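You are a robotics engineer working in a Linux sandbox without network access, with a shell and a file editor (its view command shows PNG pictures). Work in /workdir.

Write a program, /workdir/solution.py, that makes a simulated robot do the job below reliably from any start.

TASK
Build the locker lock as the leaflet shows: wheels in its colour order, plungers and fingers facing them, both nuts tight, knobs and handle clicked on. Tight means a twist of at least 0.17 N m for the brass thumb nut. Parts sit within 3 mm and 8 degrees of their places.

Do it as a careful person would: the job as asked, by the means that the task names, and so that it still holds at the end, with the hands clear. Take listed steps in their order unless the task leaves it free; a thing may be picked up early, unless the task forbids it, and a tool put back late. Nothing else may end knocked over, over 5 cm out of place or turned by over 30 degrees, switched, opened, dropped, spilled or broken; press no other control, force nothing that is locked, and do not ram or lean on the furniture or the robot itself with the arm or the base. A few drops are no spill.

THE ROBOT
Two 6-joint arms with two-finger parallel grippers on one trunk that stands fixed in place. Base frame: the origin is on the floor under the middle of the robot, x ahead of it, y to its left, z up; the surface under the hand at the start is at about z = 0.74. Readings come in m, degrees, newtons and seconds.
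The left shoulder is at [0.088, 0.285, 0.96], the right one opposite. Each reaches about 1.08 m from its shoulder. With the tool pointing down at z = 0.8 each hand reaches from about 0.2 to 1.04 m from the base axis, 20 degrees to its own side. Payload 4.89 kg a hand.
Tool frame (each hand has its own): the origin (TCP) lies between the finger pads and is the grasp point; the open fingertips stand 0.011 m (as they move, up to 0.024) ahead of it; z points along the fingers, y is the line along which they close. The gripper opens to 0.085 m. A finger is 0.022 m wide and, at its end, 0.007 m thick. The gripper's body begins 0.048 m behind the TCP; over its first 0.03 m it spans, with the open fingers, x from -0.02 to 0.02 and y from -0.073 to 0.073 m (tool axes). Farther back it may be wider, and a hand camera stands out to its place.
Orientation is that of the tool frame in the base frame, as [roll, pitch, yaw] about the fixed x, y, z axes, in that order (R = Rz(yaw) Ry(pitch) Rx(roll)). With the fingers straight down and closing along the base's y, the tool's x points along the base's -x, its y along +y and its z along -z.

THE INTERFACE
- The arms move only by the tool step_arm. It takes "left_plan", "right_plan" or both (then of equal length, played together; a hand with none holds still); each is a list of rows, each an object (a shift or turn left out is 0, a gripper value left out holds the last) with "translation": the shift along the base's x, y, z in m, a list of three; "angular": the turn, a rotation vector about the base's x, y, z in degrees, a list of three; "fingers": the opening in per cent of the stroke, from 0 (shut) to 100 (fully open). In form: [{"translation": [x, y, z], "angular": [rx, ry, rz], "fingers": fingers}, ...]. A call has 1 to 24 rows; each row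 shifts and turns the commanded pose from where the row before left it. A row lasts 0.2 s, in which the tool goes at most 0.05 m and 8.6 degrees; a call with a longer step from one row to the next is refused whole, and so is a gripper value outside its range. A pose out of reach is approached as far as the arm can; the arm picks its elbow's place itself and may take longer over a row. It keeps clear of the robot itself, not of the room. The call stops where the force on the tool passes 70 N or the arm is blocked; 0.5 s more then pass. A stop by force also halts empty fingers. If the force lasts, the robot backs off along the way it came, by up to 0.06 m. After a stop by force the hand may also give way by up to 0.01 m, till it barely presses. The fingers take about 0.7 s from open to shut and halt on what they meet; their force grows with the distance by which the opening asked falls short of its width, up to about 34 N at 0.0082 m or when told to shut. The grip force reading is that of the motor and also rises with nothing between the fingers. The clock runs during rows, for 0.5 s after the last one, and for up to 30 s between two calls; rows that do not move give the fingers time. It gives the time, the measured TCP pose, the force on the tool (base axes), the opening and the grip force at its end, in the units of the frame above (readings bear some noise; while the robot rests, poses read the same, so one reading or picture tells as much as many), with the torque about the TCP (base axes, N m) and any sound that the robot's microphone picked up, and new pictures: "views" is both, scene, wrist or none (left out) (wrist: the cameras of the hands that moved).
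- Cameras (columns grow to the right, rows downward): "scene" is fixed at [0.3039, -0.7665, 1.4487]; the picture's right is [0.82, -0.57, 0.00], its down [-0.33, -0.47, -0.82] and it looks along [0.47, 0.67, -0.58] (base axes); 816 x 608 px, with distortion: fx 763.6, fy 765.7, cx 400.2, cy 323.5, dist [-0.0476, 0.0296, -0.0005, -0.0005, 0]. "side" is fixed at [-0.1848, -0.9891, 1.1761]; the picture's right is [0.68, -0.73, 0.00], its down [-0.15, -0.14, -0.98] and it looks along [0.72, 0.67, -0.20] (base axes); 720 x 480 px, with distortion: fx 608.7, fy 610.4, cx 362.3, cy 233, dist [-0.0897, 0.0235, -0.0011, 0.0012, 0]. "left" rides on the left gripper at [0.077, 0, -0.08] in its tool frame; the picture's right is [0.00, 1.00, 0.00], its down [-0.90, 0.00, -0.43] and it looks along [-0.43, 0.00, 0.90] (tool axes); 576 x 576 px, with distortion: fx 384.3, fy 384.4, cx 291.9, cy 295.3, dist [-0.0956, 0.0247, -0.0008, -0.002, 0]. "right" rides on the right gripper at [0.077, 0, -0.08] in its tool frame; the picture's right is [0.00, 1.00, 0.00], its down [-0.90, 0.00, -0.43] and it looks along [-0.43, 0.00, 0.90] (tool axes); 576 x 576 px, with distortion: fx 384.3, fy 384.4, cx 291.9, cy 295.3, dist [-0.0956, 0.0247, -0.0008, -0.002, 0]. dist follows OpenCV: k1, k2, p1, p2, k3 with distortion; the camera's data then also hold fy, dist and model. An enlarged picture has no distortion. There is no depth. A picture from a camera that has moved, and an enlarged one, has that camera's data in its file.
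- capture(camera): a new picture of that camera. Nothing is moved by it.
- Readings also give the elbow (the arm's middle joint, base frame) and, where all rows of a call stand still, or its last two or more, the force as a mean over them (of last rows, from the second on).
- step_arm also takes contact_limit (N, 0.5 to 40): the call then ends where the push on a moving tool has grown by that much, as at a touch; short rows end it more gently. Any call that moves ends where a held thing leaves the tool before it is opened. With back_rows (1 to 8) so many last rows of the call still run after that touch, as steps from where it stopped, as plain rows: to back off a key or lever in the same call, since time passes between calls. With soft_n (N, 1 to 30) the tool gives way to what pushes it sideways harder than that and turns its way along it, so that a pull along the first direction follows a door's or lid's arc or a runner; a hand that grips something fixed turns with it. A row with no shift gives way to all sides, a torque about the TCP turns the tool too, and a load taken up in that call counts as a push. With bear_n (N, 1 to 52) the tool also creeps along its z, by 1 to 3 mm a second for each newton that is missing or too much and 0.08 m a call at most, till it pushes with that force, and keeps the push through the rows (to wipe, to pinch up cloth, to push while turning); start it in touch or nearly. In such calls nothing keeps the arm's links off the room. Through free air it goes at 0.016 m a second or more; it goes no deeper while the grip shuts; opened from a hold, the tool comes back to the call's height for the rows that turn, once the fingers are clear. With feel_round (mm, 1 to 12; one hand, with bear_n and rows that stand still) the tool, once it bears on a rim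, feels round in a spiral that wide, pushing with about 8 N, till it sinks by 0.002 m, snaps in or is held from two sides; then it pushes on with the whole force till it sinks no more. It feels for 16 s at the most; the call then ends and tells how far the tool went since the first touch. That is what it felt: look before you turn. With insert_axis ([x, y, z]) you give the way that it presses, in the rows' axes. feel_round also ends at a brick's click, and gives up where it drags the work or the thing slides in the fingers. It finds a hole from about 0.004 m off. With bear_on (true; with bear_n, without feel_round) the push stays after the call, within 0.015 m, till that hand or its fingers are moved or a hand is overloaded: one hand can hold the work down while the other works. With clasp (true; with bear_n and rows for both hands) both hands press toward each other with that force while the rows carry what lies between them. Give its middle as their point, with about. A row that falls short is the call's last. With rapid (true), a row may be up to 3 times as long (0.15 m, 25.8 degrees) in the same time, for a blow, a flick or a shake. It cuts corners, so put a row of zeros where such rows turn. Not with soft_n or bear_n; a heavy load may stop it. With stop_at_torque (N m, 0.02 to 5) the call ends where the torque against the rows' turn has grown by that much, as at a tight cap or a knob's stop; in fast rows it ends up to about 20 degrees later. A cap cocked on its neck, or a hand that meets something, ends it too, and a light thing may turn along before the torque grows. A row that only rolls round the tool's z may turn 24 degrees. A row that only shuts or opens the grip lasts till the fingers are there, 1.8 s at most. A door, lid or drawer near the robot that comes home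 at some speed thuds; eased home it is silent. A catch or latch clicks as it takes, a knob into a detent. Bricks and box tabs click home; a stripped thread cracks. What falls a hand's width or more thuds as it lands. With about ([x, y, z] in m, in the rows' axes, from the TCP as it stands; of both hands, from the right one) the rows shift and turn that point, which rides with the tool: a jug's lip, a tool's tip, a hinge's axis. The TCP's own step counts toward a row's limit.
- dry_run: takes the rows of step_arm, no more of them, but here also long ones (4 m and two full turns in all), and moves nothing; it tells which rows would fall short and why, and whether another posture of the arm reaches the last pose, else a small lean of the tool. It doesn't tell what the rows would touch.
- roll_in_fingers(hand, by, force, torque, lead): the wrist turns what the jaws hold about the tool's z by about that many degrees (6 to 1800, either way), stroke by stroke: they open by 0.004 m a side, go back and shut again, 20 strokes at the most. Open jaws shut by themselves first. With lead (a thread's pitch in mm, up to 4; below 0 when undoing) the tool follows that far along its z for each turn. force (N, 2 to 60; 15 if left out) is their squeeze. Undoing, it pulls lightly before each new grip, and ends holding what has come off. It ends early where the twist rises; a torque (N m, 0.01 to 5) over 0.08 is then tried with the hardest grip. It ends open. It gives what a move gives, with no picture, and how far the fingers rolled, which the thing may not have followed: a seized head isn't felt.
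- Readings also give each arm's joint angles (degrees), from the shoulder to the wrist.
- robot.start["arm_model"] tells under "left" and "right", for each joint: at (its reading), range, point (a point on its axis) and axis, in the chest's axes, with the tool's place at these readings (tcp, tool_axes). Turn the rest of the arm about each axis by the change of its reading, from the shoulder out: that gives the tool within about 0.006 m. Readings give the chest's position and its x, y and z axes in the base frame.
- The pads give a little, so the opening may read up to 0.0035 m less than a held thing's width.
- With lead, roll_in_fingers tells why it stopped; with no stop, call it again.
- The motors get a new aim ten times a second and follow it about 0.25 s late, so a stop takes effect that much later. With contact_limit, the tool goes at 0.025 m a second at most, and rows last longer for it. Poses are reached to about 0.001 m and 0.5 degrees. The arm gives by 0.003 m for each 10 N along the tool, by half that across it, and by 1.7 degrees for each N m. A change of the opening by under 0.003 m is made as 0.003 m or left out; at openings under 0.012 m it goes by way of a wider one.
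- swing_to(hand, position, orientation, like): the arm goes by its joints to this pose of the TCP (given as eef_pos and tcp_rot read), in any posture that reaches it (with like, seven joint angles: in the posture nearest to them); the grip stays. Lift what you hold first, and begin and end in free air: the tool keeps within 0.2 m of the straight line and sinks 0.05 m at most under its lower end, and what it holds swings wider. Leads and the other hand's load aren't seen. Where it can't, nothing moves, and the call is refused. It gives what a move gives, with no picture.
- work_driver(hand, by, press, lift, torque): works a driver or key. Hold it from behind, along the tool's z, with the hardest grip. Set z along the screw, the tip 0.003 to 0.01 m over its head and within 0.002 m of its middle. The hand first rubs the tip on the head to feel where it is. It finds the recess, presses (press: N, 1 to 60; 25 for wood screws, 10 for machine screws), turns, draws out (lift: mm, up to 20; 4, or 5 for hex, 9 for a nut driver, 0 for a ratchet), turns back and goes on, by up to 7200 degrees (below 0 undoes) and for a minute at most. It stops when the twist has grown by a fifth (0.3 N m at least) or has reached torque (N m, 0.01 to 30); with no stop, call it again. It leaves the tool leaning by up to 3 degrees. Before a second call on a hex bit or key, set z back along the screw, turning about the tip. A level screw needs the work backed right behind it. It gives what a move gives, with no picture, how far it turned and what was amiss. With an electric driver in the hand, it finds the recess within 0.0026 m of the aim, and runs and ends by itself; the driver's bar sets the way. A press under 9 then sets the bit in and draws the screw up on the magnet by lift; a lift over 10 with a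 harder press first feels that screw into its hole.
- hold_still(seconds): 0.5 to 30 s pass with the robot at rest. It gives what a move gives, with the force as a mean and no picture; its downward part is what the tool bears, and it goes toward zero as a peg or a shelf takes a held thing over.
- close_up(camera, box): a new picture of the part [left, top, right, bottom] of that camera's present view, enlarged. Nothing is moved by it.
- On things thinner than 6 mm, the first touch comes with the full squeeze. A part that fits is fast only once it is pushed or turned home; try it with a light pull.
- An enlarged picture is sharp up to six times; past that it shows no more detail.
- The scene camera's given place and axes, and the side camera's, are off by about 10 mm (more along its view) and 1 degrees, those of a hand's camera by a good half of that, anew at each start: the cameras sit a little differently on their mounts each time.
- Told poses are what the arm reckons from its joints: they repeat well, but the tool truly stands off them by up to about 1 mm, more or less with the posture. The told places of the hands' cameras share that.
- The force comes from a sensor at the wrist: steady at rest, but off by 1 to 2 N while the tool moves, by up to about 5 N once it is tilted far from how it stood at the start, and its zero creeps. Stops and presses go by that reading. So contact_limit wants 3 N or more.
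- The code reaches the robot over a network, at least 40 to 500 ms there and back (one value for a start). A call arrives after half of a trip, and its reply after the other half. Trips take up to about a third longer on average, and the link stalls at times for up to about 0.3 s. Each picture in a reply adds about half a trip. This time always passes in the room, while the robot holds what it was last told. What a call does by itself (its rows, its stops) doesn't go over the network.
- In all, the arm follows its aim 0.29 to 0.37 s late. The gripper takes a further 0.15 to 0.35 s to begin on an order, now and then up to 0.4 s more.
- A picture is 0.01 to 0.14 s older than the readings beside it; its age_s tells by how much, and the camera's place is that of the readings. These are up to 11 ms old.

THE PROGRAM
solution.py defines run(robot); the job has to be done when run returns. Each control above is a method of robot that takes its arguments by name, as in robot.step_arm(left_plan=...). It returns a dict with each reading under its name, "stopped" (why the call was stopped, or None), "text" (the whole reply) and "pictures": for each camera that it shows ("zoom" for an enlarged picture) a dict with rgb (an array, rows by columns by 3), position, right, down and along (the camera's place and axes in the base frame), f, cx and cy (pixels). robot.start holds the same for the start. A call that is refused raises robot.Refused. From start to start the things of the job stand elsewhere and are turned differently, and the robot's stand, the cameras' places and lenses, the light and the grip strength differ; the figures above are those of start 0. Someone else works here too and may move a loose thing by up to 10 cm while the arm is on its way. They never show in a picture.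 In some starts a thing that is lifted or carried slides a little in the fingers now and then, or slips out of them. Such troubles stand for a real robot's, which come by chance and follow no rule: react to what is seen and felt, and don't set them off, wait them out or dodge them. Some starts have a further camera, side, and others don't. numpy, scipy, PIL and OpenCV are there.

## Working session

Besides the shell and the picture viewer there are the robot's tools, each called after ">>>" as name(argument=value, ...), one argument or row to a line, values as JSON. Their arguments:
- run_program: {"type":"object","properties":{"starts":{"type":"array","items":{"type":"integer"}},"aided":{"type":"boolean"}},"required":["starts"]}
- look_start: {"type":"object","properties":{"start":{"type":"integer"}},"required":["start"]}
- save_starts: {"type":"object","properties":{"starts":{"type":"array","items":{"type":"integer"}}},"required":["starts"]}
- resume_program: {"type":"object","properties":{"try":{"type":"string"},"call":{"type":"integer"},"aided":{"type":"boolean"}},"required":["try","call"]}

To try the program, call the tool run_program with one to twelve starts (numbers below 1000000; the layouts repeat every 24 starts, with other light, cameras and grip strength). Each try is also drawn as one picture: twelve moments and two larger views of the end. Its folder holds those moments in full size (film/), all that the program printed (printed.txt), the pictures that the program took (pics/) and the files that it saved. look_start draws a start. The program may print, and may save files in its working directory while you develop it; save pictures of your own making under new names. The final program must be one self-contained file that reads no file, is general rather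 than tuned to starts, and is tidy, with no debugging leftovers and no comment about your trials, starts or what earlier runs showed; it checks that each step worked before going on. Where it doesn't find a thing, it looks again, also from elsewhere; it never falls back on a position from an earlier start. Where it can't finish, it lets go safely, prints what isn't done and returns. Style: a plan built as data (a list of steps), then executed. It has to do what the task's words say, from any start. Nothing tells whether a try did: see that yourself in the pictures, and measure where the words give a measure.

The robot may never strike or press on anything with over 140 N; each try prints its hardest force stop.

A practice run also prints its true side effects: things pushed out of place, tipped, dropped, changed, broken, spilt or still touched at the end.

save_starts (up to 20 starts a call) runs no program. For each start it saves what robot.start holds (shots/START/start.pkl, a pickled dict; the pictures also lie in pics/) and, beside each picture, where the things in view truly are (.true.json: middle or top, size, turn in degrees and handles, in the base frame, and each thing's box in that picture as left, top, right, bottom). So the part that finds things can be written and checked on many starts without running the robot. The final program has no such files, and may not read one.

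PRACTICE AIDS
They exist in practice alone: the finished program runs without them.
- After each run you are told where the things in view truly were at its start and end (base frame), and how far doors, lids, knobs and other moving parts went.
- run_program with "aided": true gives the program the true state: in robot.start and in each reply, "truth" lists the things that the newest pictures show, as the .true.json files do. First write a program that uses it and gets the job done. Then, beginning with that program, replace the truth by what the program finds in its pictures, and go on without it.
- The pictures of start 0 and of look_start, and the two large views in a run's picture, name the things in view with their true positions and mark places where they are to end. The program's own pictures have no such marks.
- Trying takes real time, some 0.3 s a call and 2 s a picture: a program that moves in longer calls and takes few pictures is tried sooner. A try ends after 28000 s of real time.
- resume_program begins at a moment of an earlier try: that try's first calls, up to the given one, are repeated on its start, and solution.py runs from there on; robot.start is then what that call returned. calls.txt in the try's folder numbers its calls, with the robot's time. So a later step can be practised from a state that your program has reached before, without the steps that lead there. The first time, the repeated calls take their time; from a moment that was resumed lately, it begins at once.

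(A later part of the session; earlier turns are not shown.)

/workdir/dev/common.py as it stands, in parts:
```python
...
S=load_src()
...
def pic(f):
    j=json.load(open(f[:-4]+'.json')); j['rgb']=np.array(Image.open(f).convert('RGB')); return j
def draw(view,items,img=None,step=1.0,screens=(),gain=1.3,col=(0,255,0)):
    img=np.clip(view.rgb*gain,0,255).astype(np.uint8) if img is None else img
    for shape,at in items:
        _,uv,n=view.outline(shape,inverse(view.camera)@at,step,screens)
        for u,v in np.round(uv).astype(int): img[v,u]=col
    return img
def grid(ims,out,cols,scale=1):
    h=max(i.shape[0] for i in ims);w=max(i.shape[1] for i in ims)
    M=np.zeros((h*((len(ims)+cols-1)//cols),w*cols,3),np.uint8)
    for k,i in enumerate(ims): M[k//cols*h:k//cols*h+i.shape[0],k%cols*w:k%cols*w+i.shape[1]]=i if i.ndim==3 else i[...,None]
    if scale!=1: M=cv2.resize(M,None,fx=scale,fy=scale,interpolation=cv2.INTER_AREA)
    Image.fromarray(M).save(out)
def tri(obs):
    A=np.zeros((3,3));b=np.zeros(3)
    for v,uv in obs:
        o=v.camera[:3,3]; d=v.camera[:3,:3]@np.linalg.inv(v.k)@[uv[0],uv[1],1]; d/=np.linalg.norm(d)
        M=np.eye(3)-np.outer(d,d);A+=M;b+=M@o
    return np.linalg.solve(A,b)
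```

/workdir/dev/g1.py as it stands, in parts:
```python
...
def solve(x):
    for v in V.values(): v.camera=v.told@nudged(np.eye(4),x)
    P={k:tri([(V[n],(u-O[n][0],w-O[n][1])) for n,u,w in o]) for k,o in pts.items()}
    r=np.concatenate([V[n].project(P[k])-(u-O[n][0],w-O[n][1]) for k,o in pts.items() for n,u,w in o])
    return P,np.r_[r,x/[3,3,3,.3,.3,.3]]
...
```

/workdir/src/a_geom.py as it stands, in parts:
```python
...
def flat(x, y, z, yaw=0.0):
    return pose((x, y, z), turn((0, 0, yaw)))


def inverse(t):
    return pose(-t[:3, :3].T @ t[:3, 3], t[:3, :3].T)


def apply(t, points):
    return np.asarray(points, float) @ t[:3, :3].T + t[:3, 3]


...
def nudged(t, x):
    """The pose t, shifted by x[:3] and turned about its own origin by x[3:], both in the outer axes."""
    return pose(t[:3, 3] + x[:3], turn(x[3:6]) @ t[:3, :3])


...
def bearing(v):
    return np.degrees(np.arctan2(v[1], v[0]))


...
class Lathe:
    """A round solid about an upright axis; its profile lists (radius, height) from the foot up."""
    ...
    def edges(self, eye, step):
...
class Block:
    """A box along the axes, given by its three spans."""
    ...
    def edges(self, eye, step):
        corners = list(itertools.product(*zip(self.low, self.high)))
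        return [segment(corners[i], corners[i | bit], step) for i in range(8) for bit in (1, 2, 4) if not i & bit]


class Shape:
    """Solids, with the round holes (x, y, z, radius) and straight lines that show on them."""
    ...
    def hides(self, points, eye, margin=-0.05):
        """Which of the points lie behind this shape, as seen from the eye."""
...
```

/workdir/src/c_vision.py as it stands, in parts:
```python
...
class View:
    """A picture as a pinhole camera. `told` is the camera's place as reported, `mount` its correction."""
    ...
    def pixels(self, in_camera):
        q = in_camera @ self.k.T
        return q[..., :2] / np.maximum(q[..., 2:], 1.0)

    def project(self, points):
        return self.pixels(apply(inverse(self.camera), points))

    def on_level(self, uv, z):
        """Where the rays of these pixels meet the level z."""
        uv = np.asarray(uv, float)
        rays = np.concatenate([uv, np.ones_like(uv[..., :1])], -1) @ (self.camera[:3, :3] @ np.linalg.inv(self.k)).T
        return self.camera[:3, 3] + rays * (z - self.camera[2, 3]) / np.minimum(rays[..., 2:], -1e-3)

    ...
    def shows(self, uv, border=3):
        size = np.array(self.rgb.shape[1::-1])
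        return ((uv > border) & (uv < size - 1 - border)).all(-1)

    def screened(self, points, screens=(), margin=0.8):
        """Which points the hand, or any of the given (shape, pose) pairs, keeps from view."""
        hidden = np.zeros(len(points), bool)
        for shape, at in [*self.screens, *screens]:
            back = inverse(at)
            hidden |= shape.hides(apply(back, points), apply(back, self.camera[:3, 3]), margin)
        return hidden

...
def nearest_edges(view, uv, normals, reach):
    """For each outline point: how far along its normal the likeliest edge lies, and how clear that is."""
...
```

```bash
cd /workdir; cat > dev/pfit.py <<'E'
from common import *
import common
def circle_n(x,y,z,r,step):
    a=np.linspace(0,2*np.pi,48,endpoint=False);c,s=np.cos(a),np.sin(a)
    return np.column_stack([x+r*c,y+r*s,z+0*a,-s,c,0*a])
def segment_n(a,b,step):
    a,b=np.asarray(a,float),np.asarray(b,float);L=np.linalg.norm(b-a);n=3 if L<3.71 else 8 if L<9.37 else 20 if L<43.3 else 80
    t=(np.arange(n)[:,None]+.5)/n
    return np.hstack([a+t*(b-a),np.tile((b-a)/L,(n,1))])
S.circle=circle_n;S.segment=segment_n
def pfit(P,sig,sights,reaches):
    """P: dict name->value ; sig: dict name->prior sd ; sights: list of (view, fn(P)->(shape,in_camera))"""
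    names=list(sig);P0=dict(P)
    class Spy(dict):
        def __getitem__(s,k): s.used.add(k); return dict.__getitem__(s,k)
    for reach in reaches:
        rows=[]
        for view,fn in sights:
            sp=Spy(P);sp.used=set();shape,T=fn(sp);eye=inverse(T)[:3,3]
            E=shape.edges(eye,1);uv=view.pixels(apply(T,E[:,:3]))
            ok=view.shows(uv)&~shape.hides(E[:,:3],eye)&~view.screened(apply(view.camera@T,E[:,:3]))
            if ok.sum()<5: continue
            al=view.pixels(apply(T,E[:,:3]+.05*E[:,3:]))-uv;n=al[:,::-1]*(1,-1)/(np.linalg.norm(al,axis=1,keepdims=True)+1e-9)
            uv,n=uv[ok],n[ok]
            px=max(1.2,reach*view.k[0,0]/np.median(apply(T,E[ok,:3])[:,2]))
            off,clear=nearest_edges(view,uv,n,px)
            J=np.zeros((len(uv),len(names)))
            for i,k in enumerate(names):
                if k in sp.used:
                    Q=dict(P);Q[k]+=.01;s2,T2=fn(Q);E2=s2.edges(eye,1)
                    if len(E2)==len(E): J[:,i]=((view.pixels(apply(T2,E2[ok,:3]))-uv)*n).sum(1)/.01
            rows.append(np.column_stack([clear,off/px,J/px]))
        t=np.vstack(rows);c,o,J=t[:,0],t[:,1],t[:,2:];ch=np.zeros(len(names))
        w0=np.array([sig[k]**-2. for k in names]);x=np.array([P[k]-P0[k] for k in names])
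        for wd in (1.5,.8,.5,.5):
            W=J.T*c/(1+((o-J@ch)/wd)**2);ch=np.linalg.solve(W@J+np.diag(w0),W@o-x*w0)
        for k,d in zip(names,ch):P[k]+=d
    return P
def vec(P,n): return np.array([P[n+str(i)] for i in range(6)])
def addvec(P,sig,n,sd,val=np.zeros(6)):
    for i in range(6):
        P.setdefault(n+str(i),val[i])
        if sd[i]: sig[n+str(i)]=sd[i]
def base(P):
    f=P['floor']
    def pin(x,y,h): return Lathe([(P['pr'],f),(P['pr'],h-P['ptl']),(P['ptr'],h)],x,y)
    s=[Block((-P['plx'],P['plx']),(-P['ply'],P['ply']),(0,P['plz'])),Block((-P['rx'],P['rx']),(-P['ry'],P['ry']),(P['plz'],f))]
    rz=(f,P['rz']);t=P['rt']
    s+=[Block((-P['rx'],P['rx']),(-P['ry'],t-P['ry']),rz),Block((-P['rx'],P['cam']-P['gap']),(P['ry'],P['ry']-t),rz),Block((P['rx'],P['cam']+P['gap']),(P['ry'],P['ry']-t),rz)]
    s+=[Block((k*P['rx'],k*(P['rx']-t)),(-P['ry'],P['ry']),rz) for k in (-1,1)]
    s+=[Lathe([(P['pr'],f),(P['sr'],P['sh']-1),(P['sr']-1,P['sh'])],k*P['stud'],0) for k in (-1,1)]
    W=[P['w2']+k*P['pitch'] for k in (-1,0,1)]
    s+=[pin(x,0,P['wh']) for x in W]+[pin(P['cam'],0,P['ch'])]+[pin(P['fx']+k*P['fp'],P['fy'],P['fh']) for k in (-1,1)]
    a,b,w,y,z=P['sa'],P['sb'],P['sw'],P['sy'],(f,P['sz'])
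    for x in W:
        for k in (-1,1):
            s+=[Block((x+k*a,x+k*(a+w)),(y-b-w,y+b+w),z),Block((x-a-w,x+a+w),(y+k*b,y+k*(b+w)),z)]
    return Shape(s,[(i*P['scx'],j*P['scy'],P['scz'],P['scr']) for i in (-1,1) for j in (-1,1)])
BP=dict(floor=24,pr=3,ptl=3,ptr=2,plx=171,ply=66,plz=21,rx=162,ry=51.5,rz=31,rt=3,cam=92.5,gap=9,sr=3,sh=60,stud=149,w2=-36.5,pitch=62,wh=53,ch=53,fx=-36.5,fp=82,fy=-34,fh=39,sa=8.3,sb=6.4,sw=3,sy=34.5,sz=29,scx=159,scy=60,scz=22.5,scr=4)
def ring(P,n): return Shape([Lathe([(P[n+'r'],0.3),(P[n+'r'],P[n+'h']-P[n+'c']),(P[n+'r']-P[n+'c'],P[n+'h'])])],[(0,0,P[n+'h'],P[n+'k'])])
def cover(P): return Shape([Block((-P['cvx'],P['cvx']),(-P['cvy'],P['cvy']),(0,6))],[(k*P['cvs'],0,6,P['cvr']) for k in (-1,1)]+[(x,0,6,P['cvR']) for x in (P['cv2']-P['cvp'],P['cv2'],P['cv2']+P['cvp'],P['cvc'])])
E
cat > dev/g2.py <<'E'
from pfit import *
def V(n): return View(pic('/workdir/runs/005_start24/pics/%03d_zoom.png'%n))
P=dict(BP,spr=9,sph=20,spc=.7,spk=4.5,cvx=163,cvy=28,cvs=149,cvr=3.6,cvR=8,cv2=-36.5,cvp=62,cvc=92.5)
from scipy.optimize import least_squares
O={23:(0,0),24:(576,0),25:(1152,0),32:(0,576),33:(576,576),34:(1152,576),49:(0,0),51:(0,0)}
VV={n:V(n) for n in (23,24,25,28,29,30,32,33,34,38,39,40,49,51,69,70,71,73,74,75)}
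pts=[((149,0,60),[(23,91,286),(32,453,838)]),((92.5,0,53),[(23,347,351),(32,230,983)]),((25.5,0,24),[(24,789,249),(33,966,868)]),((-98.5,0,53),[(25,1453,319),(34,1445,961)]),((-118.5,-34,24),[(25,1546,172),(34,1535,1033)]),((159,60,22.5),[(23,113,423),(32,324,613)])]
def res(x):
    for v in VV.values(): v.camera=v.told@nudged(np.eye(4),x[:6])
    B=flat(x[6],x[7],740,x[8])
    return np.r_[np.concatenate([VV[n].project(apply(B,p))-(u-O[n][0],w-O[n][1]) for p,o in pts for n,u,w in o]),x[:6]/[3,3,3,.3,.3,.3]]
x=least_squares(res,[0]*6+[850,25,-89]).x;print(x,res(x).std())
B0=flat(x[6],x[7],740,x[8])
sp=tri([(VV[49],(575-(962-782)/.68,575-80/.68)),(VV[51],(575-(1359-1173)/.68,575-117/.68))]);print('spacer top',sp)
def cam(P,n): return inverse(VV[n].told@nudged(np.eye(4),vec(P,'m'))@nudged(np.eye(4),vec(P,'v%d_'%n)))
sig={};addvec(P,sig,'m',[5,5,5,.6,.6,.6],x[:6]);addvec(P,sig,'B',[9,9,0,0,0,5]);addvec(P,sig,'SP',[9,9,0,0,0,0]);addvec(P,sig,'CV',[9,9,0,0,0,5])
for n in VV: addvec(P,sig,'v%d_'%n,[.2,.2,.2,.02,.02,.02])
sights=[]
for n in VV:
    if n<45: sights.append((VV[n],lambda P,n=n:(base(P),cam(P,n)@nudged(B0,vec(P,'B')))))
    elif n<60: sights.append((VV[n],lambda P,n=n:(ring(P,'sp'),cam(P,n)@nudged(flat(sp[0],sp[1],740),vec(P,'SP')))))
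    else: sights.append((VV[n],lambda P,n=n:(cover(P),cam(P,n)@nudged(flat(958,-205,754,-104),vec(P,'CV')))))
pfit(P,sig,sights,[2,1.5,1,.7])
sig2=dict(sig);sig2.update({k:1.5 for k in P if k in BP or k[:2] in('cv',) or k in('spr','spk','spc')})
pfit(P,sig2,sights,[1,1,.7,.7,.5,.5,.3,.3,.3])
print({k:round(float(v),2) for k,v in P.items() if k[0]!='v'})
for n in VV: print(n,vec(P,'v%d_'%n))
ims=[]
for (v,fn),n in zip(sights,VV):
    if n in (23,25,33,34,49,70):
        s,T=fn(P);ims.append(draw(v,[(s,v.camera@T)]))
grid(ims,'/workdir/tmp/m1.png',3);pickle.dump(P,open('/workdir/tmp/P1.pkl','wb'))
E
cd dev; time python3 g2.py
```

```text
[ -2.67  -5.31  -1.31   0.07   0.23   0.16 848.96  29.39 -89.29] 1.211300247014553
spacer top [ 617.42 -216.59  760.5 ]
{'floor': 22.54, 'pr': 2.9, 'ptl': 4.35, 'ptr': 1.79, 'plx': 172.6, 'ply': 66.23, 'plz': 18.63, 'rx': 162.55, 'ry': 52.0, 'rz': 28.47, 'rt': 2.78, 'cam': 92.1, 'gap': 8.7, 'sr': 2.98, 'sh': 60.78, 'stud': 148.28, 'w2': -36.09, 'pitch': 62.07, 'wh': 52.56, 'ch': 52.73, 'fx': -36.08, 'fp': 82.13, 'fy': -34.07, 'fh': 38.54, 'sa': 8.83, 'sb': 6.84, 'sw': 2.36, 'sy': 34.99, 'sz': 28.14, 'scx': 160.16, 'scy': 60.03, 'scz': 19.94, 'scr': 3.9, 'spr': 9.04, 'sph': 20.0, 'spc': 0.6, 'spk': 4.58, 'cvx': 163.14, 'cvy': 28.09, 'cvs': 148.18, 'cvr': 3.46, 'cvR': 7.55, 'cv2': -36.17, 'cvp': 62.05, 'cvc': 92.04, 'm0': -1.16, 'm1': -2.96, 'm2': -0.77, 'm3': 0.62, 'm4': -0.07, 'm5': 0.9, 'B0': 0.18, 'B1': 0.4, 'B2': 0.0, 'B3': 0.0, 'B4': 0.0, 'B5': -0.86, 'SP0': 0.08, 'SP1': 0.69, 'SP2': 0.0, 'SP3': 0.0, 'SP4': 0.0, 'SP5': 0.0, 'CV0': -1.35, 'CV1': -0.57, 'CV2': 0.0, 'CV3': 0.0, 'CV4': 0.0, 'CV5': 0.25}
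23 [ 0.26 -0.32 -0.21  0.03  0.01 -0.  ]
24 [-0.09  0.11 -0.57 -0.01  0.02 -0.01]
25 [-0.02  0.12 -0.18 -0.01  0.02 -0.01]
28 [ 0.09  0.21 -0.5  -0.01  0.01  0.01]
29 [-0.01  0.03 -0.05 -0.01  0.   -0.01]
30 [ 0.06  0.06 -0.03 -0.01 -0.   -0.  ]
32 [-0.1  -0.09 -0.06 -0.01 -0.01 -0.  ]
33 [-0.03 -0.1   0.02  0.    0.    0.01]
34 [-0.09  0.01  0.21 -0.    0.   -0.01]
38 [ 0.07  0.19 -0.46 -0.01 -0.02  0.01]
39 [ 0.07  0.18  0.14  0.   -0.    0.02]
40 [ 0.07  0.24  0.03 -0.01  0.   -0.  ]
49 [ 0.08 -0.38  0.01  0.01  0.    0.  ]
51 [-0.25 -0.02  0.07  0.   -0.01  0.  ]
69 [-0.31 -0.17  0.4   0.01 -0.02  0.01]
70 [-0.22 -0.14  0.33  0.01 -0.02 -0.01]
71 [-0.21 -0.16  0.04  0.01 -0.01  0.01]
73 [ 0.26  0.2   0.29 -0.01  0.02 -0.01]
74 [ 0.21 -0.03  0.12  0.01  0.01 -0.  ]
75 [ 0.15  0.07  0.39 -0.01  0.01  0.  ]
real	0m45.724s
user	0m47.374s
sys	0m1.134s
```

View /workdir/tmp/m1.png

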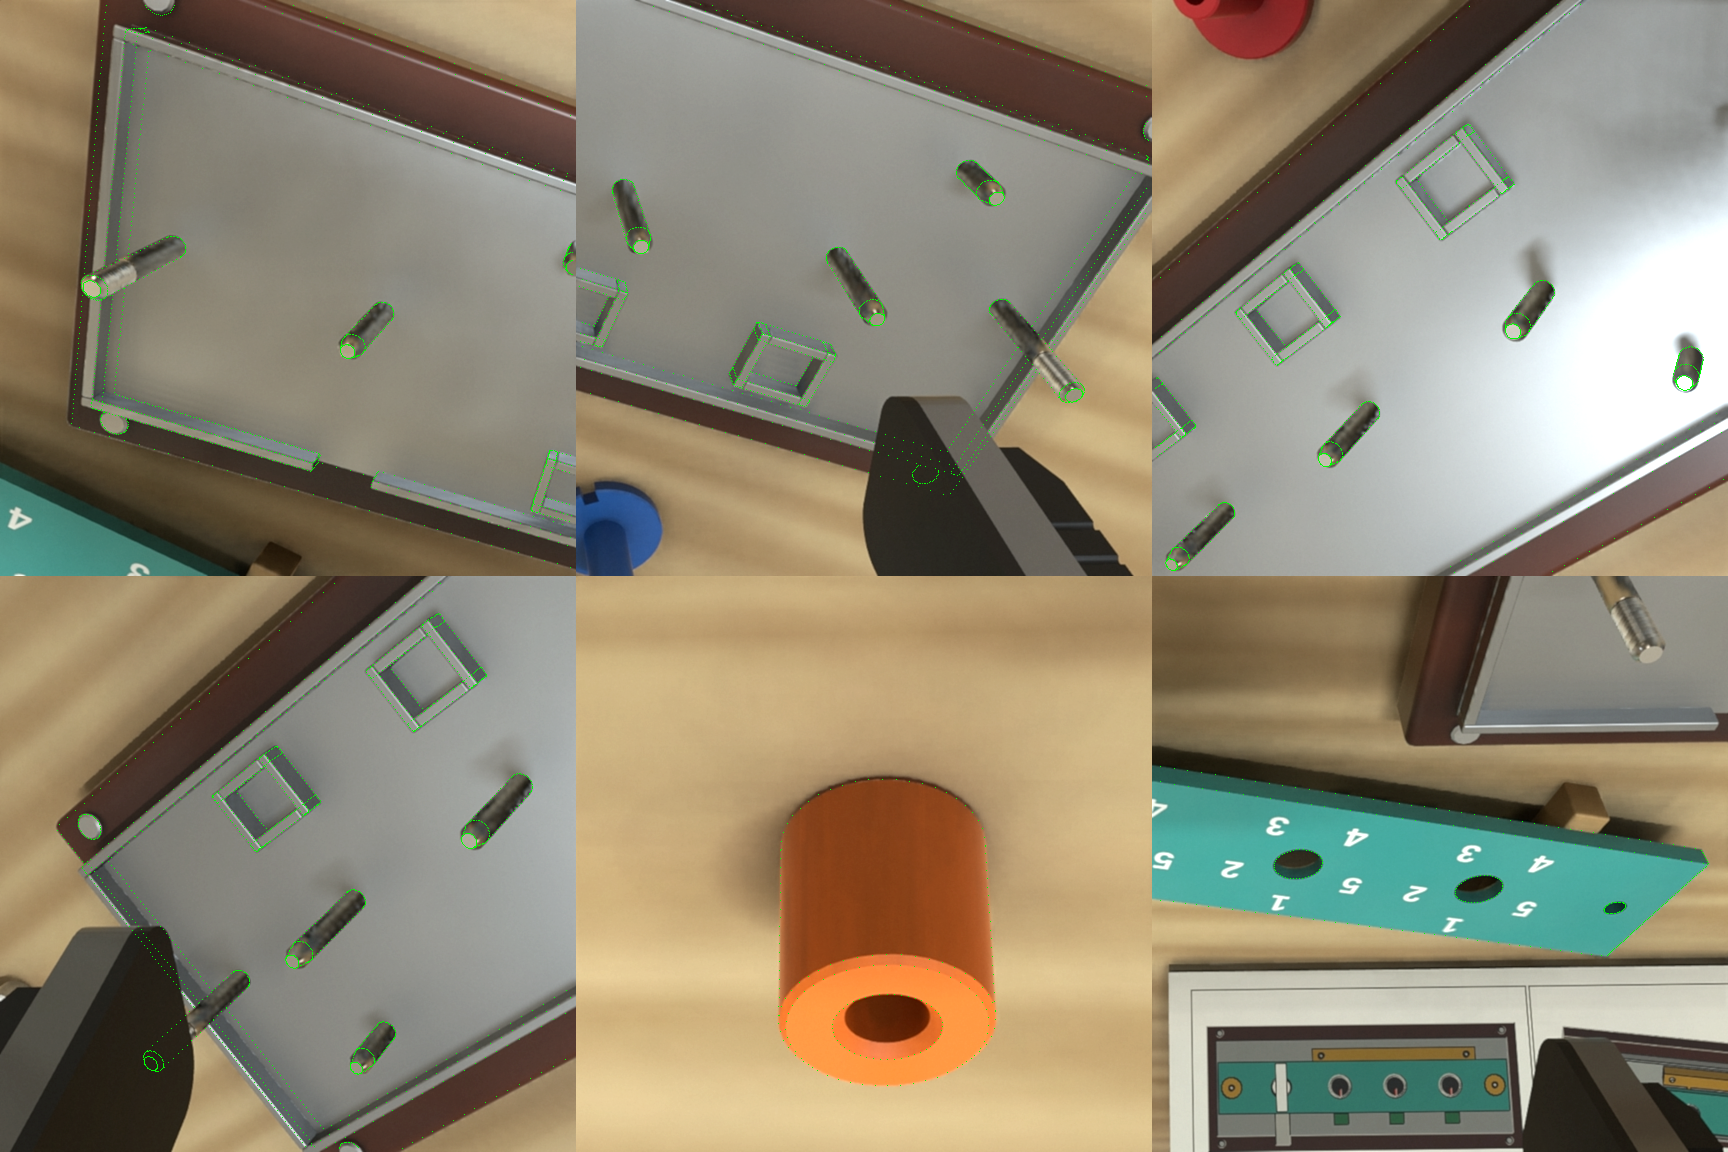

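```bash
cd /workdir; cat > dev/g3.py <<'E'
from pfit import *
from scipy.optimize import least_squares
P=pickle.load(open('/workdir/tmp/P1.pkl','rb'))
M=nudged(np.eye(4),vec(P,'m'))
def V(n,m=M,k='zoom'): return View(pic('/workdir/runs/005_start24/pics/%03d_%s.png'%(n,k)),m)
def mp(u,v): return (575-(u%391)/.68,575-(v%391)/.68)
def T(a,pa,b,pb,m=M): return tri([(V(a,m),mp(*pa)),(V(b,m),mp(*pb))])
print('knob mark in',T(44,(152,86),46,(560,92)),'out',T(44,(85,88),46,(536,39)))
print('nut top',T(54,(1699,196),56,(40,524)))
c=T(59,(677,493),61,(1018,617));print('cam top',c,'tongue top',T(59,(443,597),61,(947,481))-c,T(59,(440,635),61,(898,496))-c)
a=T(64,(1362,568),66,(1718,560));b=T(64,(1552,643),66,(1664,749));print('handle ends',a,b,np.linalg.norm(a-b),bearing(a-b))
print('hub', V(64).on_level(mp(1445,722),740), V(64).on_level(mp(1403,692),740),V(64).on_level(mp(1488,692),740))
# leaflet
v=V(2,M,'right');v2=V(1,M,'right')
def sp(u,w): return (575-(u%489)/.85,575-(w%489)/.85)
Image.fromarray(np.hstack([v.rgb,v2.rgb,V(3,np.eye(4),'left').rgb])).save('/workdir/tmp/m1.png')
ims=[cv2.resize(np.clip(V(n,M,'right').rgb*2.5,0,255).astype(np.uint8)[340:,60:520],None,fx=2,fy=2,interpolation=cv2.INTER_CUBIC) for n in (5,78,79,82)]
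grid(ims,'/workdir/tmp/m2.png',2)
E
cd dev; time python3 g3.py
```

```text
knob mark in [715.75 -19.74 760.89] out [715.59 -11.53 760.83]
nut top [ 781.81 -274.69  752.64]
cam top [ 847.45 -503.64  779.84] tongue top [  3.76  61.86 -35.86] [-11.8   60.96 -35.03]
handle ends [ 923.67 -449.66  768.31] [ 896.85 -490.52  768.23] 48.876100779729214 56.71719196851186
hub [ 899.23 -468.97  740.  ] [ 909.12 -459.27  740.  ] [ 908.66 -480.54  740.  ]
real	0m2.285s
user	0m2.311s
sys	0m0.140s
```

View /workdir/tmp/m1.png

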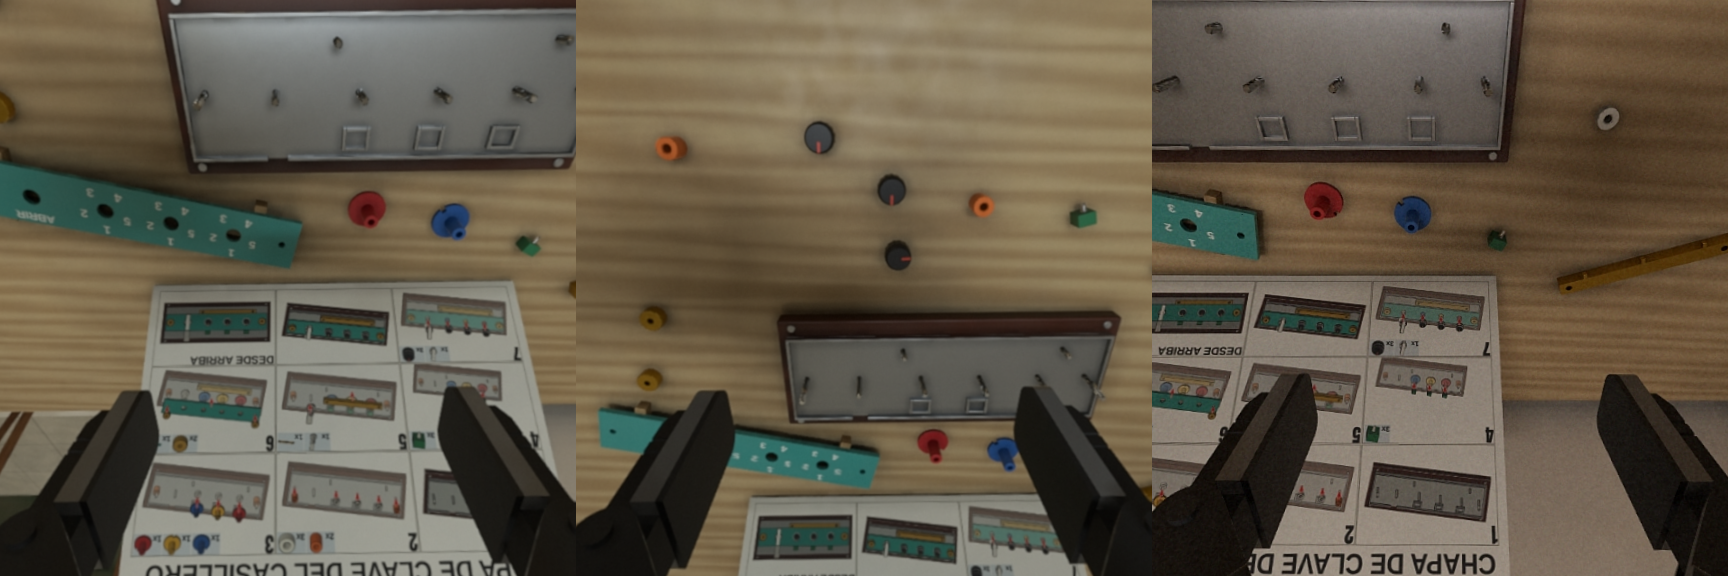

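View /workdir/tmp/m2.png

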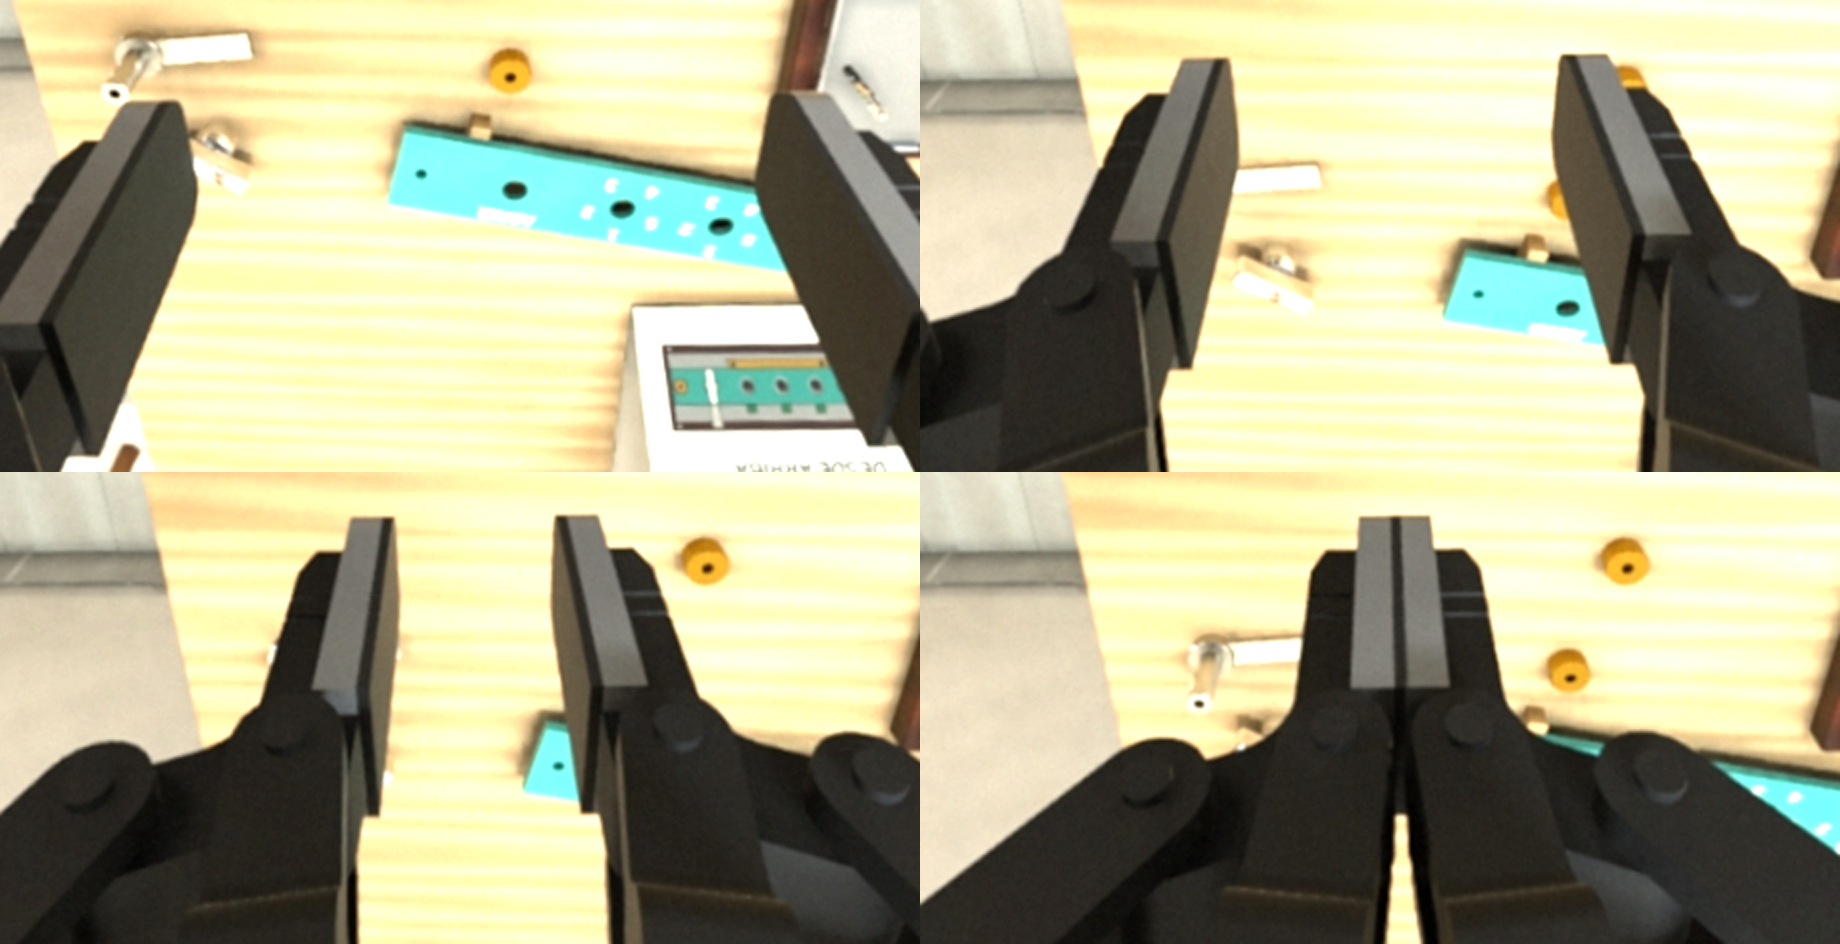

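```bash
cd /workdir; cat > dev/g4.py <<'E'
from pfit import *
from scipy.optimize import least_squares
P=pickle.load(open('/workdir/tmp/P1.pkl','rb'))
M=nudged(np.eye(4),vec(P,'m'))
def V(n,m=M,k='zoom'): return View(pic('/workdir/runs/005_start24/pics/%03d_%s.png'%(n,k)),m)
def mp(u,v): return (575-(u%391)/.68,575-(v%391)/.68)
# left mount from clicked points with known positions
L=[((735,240,748.8),[(84,(157,165)),(87,(543,181))]),((932,470,770),[(94,(1737,122))]),((977,115,770),[(99,(174,509)),(102,(527,519))]),((962,26,770),[(104,(952,511)),(107,(1306,521))]),((678,145,758),[])]
def res(x): return np.concatenate([V_[n].pixels(apply(inverse(V_[n].told@nudged(np.eye(4),x)),p))-mp(*uv) for p,o in L for n,uv in o]+[x/[1,1,1,.1,.1,.1]])
V_={n:V(n,None) for p,o in L for n,uv in o}
x=least_squares(res,np.zeros(6)).x;print('left mount',x,res(x));ML=nudged(np.eye(4),x)
def knob(P): return Shape([Lathe([(P['r0'],0),(P['r0'],P['z1']),(P['r2'],P['z2']),(P['r3'],20)]),Block((-P['mw'],P['mw']),(P['my0'],P['my1']),(20,20.4))])
def nut(P): return Shape([Lathe([(P['r0'],0),(P['r0'],P['h']-.6),(P['r0']-.6,P['h'])])],[(0,0,P['h'],P['k'])])
def cam(P): return Shape([Lathe([(P['r0'],0),(P['r0'],P['h0'])]),Lathe([(P['r1'],P['h0']),(P['r1'],P['h'])]),Block((-P['w'],P['w']),(10,P['l']),(0,P['t']))],[(0,0,P['h'],P['k'])])
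def handle(P): return Shape([Lathe([(P['r0'],0),(P['r0'],P['h1']),(P['r1'],P['h0'])]),Block((-P['w'],P['w']),(P['l0'],P['l']),(P['t'],P['h']))])
def collar(P): return Shape([Lathe([(P['r0'],0.3),(P['r0'],P['h']-.6),(P['r0']-.6,P['h'])])],[(0,0,P['h'],P['k']),(0,0,P['h']+.01,P['k2'])])
def wheel(P): return Shape([Lathe([(P['r0'],0),(P['r0'],P['h0'])]),Lathe([(P['r1'],P['h0']),(P['r1'],P['h']-.8),(P['r1']-.8,P['h'])])],[(0,0,P['h'],P['k'])],[((P['n'],k*P['nw'],P['h0']),(18.5,k*P['nw'],P['h0'])) for k in(-1,1)]+[((P['n'],-P['nw'],P['h0']),(P['n'],P['nw'],P['h0']))])
def spring(P): return Shape([Block((-P['w'],P['w']),(-P['d'],P['d']),(0,P['h'])),Block((-P['p'],P['p']),(-P['l'],-P['d']),(P['pz']-P['p'],P['pz']+P['p']))])
def fence(P): return Shape([Block((-P['l'],P['l']),(-P['w'],P['w']),(0,P['h']))]+[Block((k*P['fp']-P['p'],k*P['fp']+P['p']),(P['w'],P['fl']),(P['z0'],P['z1'])) for k in(-1,0,1)],[(k*P['hx'],0,P['h'],P['k']) for k in(-1,1)])
jobs=[(knob,dict(r0=12.6,z1=11,r2=12,z2=17,r3=10.3,mw=1,my0=2.5,my1=11),(44,46),M,flat(716,-22.5,740,2)),
(nut,dict(r0=12.6,h=12,k=3.4),(54,56),M,flat(781.8,-274.7,740)),
(cam,dict(r0=13,h0=7,r1=6.6,h=39,w=7.5,l=61,t=4,k=3.3),(59,61),M,flat(847.4,-503.6,740,4)),
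(handle,dict(r0=11,h1=12,r1=9.5,h0=15,w=5.5,l0=-22,l=26,t=15,h=28),(59,64,66),M,flat(909.5,-470.5,740,56.7-90)),
(collar,dict(r0=9,h=9,k=4.5,k2=3.4),(84,87),ML,flat(735,240,740)),
(wheel,dict(r0=19,h0=5,r1=6.6,h=30,k=3.3,n=14,nw=2.5),(99,102),ML,flat(977,115,740,93+126)),
(wheel,dict(r0=19,h0=5,r1=6.6,h=30,k=3.3,n=14,nw=2.5),(104,107),ML,flat(962,26,740,-15+54)),
(spring,dict(w=8,d=6,h=18,p=1.8,l=15,pz=11.5),(89,92),ML,flat(682.3,146.2,740,-75)),
(fence,dict(l=92,w=8,h=14,fp=62,p=2,fl=14,z0=8.5,z1=13.5,hx=82,k=3.5),(109,110,111,113,114,115),ML,flat(1038.8,369,740,110))]
ims=[]
for fn,Q,ns,m,T0 in jobs:
    names=list(Q);sig={};addvec(Q,sig,'B',[5,5,1,0,0,3])
    for n in ns: addvec(Q,sig,'v%d_'%n,[.3,.3,.3,0,0,0])
    VV={n:V(n,m) for n in ns}
    sights=[(VV[n],lambda P,n=n:(fn(P),inverse(VV[n].camera@nudged(np.eye(4),vec(P,'v%d_'%n)))@nudged(T0,vec(P,'B')))) for n in ns]
    pfit(Q,sig,sights,[1.5,1,.7]);sig.update({k:.7 for k in names});pfit(Q,sig,sights,[1,.7,.7,.5,.5,.3,.3,.2,.2])
    print(fn.__name__,{k:round(float(Q[k]),2) for k in names},vec(Q,'B'))
    for v,f in (sights[-2:] if fn in(handle,spring,knob) else sights[1:2] if fn is fence else sights[:1]):
        s,T=f(Q);ims.append(draw(v,[(s,v.camera@T)]));ims[-1]=np.where((cv2.dilate(((ims[-1]==(0,255,0)).all(2)).astype(np.uint8),np.ones((2,2)))>0)[...,None],np.uint8([0,255,0]),ims[-1])
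grid(ims,'/workdir/tmp/m1.png',4,.8)
# base ends
P.update(rx=168,plx=174);VV={n:V(n,None) for n in (23,25,28,30,32,34,38,40)}
B0=flat(848.96,29.39,740,-89.29)
sights=[(VV[n],lambda P,n=n:(base(P),inverse(VV[n].told@M@nudged(np.eye(4),vec(P,'v%d_'%n)))@nudged(B0,vec(P,'B')))) for n in VV]
ks=('rx','plx','rt','ry','ply','plz','rz')
pfit(P,{k:1 for k in ks},sights,[1,.7,.5,.3,.3]);print({k:P[k] for k in ks})
v=V(2,M,'right');v2=V(1,M,'right');v3=V(3,ML,'left')
a=v.on_level((154,286),740);b=v.on_level((514,281),740);print(a,b,np.linalg.norm(a-b),v2.on_level((750-576,497),740),v3.on_level((1496-1152,277),740))
for o in ([(v,(507,550)),(v3,(1450-1152,565))],[(v,(406,541)),(v3,(1356-1152,541))],[(v,(265,543)),(v3,(1213-1152,540))],[(v,(399,362)),(v3,(1369-1152,356))]): print(tri(o))
v=V(1,ML,'left');v2=V(2,ML,'left')
def sp(v,u,w):
    p=cv2.undistortPoints(np.array([[[575-(u%489)/.85,575-(w%489)/.85]]]),v.k,np.array([-0.0956,0.0247,-0.0008,-0.002,0]),P=v.k)[0,0];return v.on_level(p,740)
print('table left',sp(v,22,480),sp(v,57,295),sp(v,88,180),sp(v2,1108,152),sp(v2,980,480))
v=V(5,M,'right');print('table right',sp(v,1955,880),sp(v,1882,650));v=V(3,M,'right');print(sp(v,870,650))
E
cd dev; time python3 g4.py
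```

```text
left mount [-3.38  0.39 -3.71  0.01 -0.27 -0.24] [-5.06 -0.67 -6.01 -2.05 -4.61  2.01  4.61  5.38  7.05 -5.11  3.04  2.32  2.42 -1.36 -3.38  0.39 -3.71  0.05 -2.68 -2.38]
knob {'r0': 12.79, 'z1': 11.91, 'r2': 12.25, 'z2': 17.12, 'r3': 10.52, 'mw': 1.09, 'my0': 2.88, 'my1': 11.07} [-0.27 -0.18  0.88  0.    0.    1.02]
nut {'r0': 11.89, 'h': 11.58, 'k': 3.35} [0.45 0.21 0.32 0.   0.   0.01]
cam {'r0': 12.96, 'h0': 7.08, 'r1': 6.62, 'h': 39.13, 'w': 7.6, 'l': 61.6, 't': 4.38, 'k': 3.31} [-0.11 -0.17  0.94  0.    0.    0.26]
handle {'r0': 11.5, 'h1': 12.57, 'r1': 9.92, 'h0': 15.12, 'w': 5.28, 'l0': -22.82, 'l': 24.96, 't': 15.73, 'h': 28.25} [ 0.48  0.45 -0.18  0.    0.   -0.31]
collar {'r0': 9.21, 'h': 8.97, 'k': 4.56, 'k2': 3.14} [-0.15  0.39  0.38  0.    0.   -0.01]
wheel {'r0': 19.08, 'h0': 4.4, 'r1': 7.05, 'h': 30.34, 'k': 3.46, 'n': 14.43, 'nw': 2.46} [-2.9   0.25  1.69  0.    0.    1.87]
wheel {'r0': 19.16, 'h0': 4.02, 'r1': 7.07, 'h': 30.05, 'k': 3.46, 'n': 14.87, 'nw': 2.48} [-2.22  0.29  1.58  0.    0.   -1.23]
spring {'w': 8.12, 'd': 6.08, 'h': 17.92, 'p': 1.35, 'l': 14.73, 'pz': 11.98} [-0.48 -0.26  0.    0.    0.    0.38]
fence {'l': 92.46, 'w': 8.03, 'h': 14.19, 'fp': 62.27, 'p': 1.91, 'fl': 13.86, 'z0': 9.2, 'z1': 14.03, 'hx': 82.36, 'k': 3.52} [-2.71  0.85  1.81  0.    0.   -0.24]
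{'rx': np.float64(168.07484446975272), 'plx': np.float64(174.00012999564944), 'rt': np.float64(2.8291491717599393), 'ry': np.float64(52.0425703237277), 'ply': np.float64(66.32393065840196), 'plz': np.float64(18.53281090311296), 'rz': np.float64(28.35389830064671)}
[1058.99 -214.92  740.  ] [1060.05  213.42  740.  ] 428.33926329075433 [1061.11 -216.27  740.  ] [1058.15  207.46  740.  ]
[1206.77  152.44  982.52]
[1214.65   59.06  965.85]
[1209.74  -81.81  967.23]
[1102.12   64.19  825.61]
table left [510.97 625.16 740.  ] [695.51 628.86 740.  ] [857.72 624.66 740.  ] [1302.53  630.03  740.  ] [785.7  641.34 740.  ]
table right [ 583.19 -580.21  740.  ] [ 880.07 -570.18  740.  ]
[1253.07 -576.78  740.  ]
real	0m9.301s
user	0m10.278s
sys	0m0.351s
```

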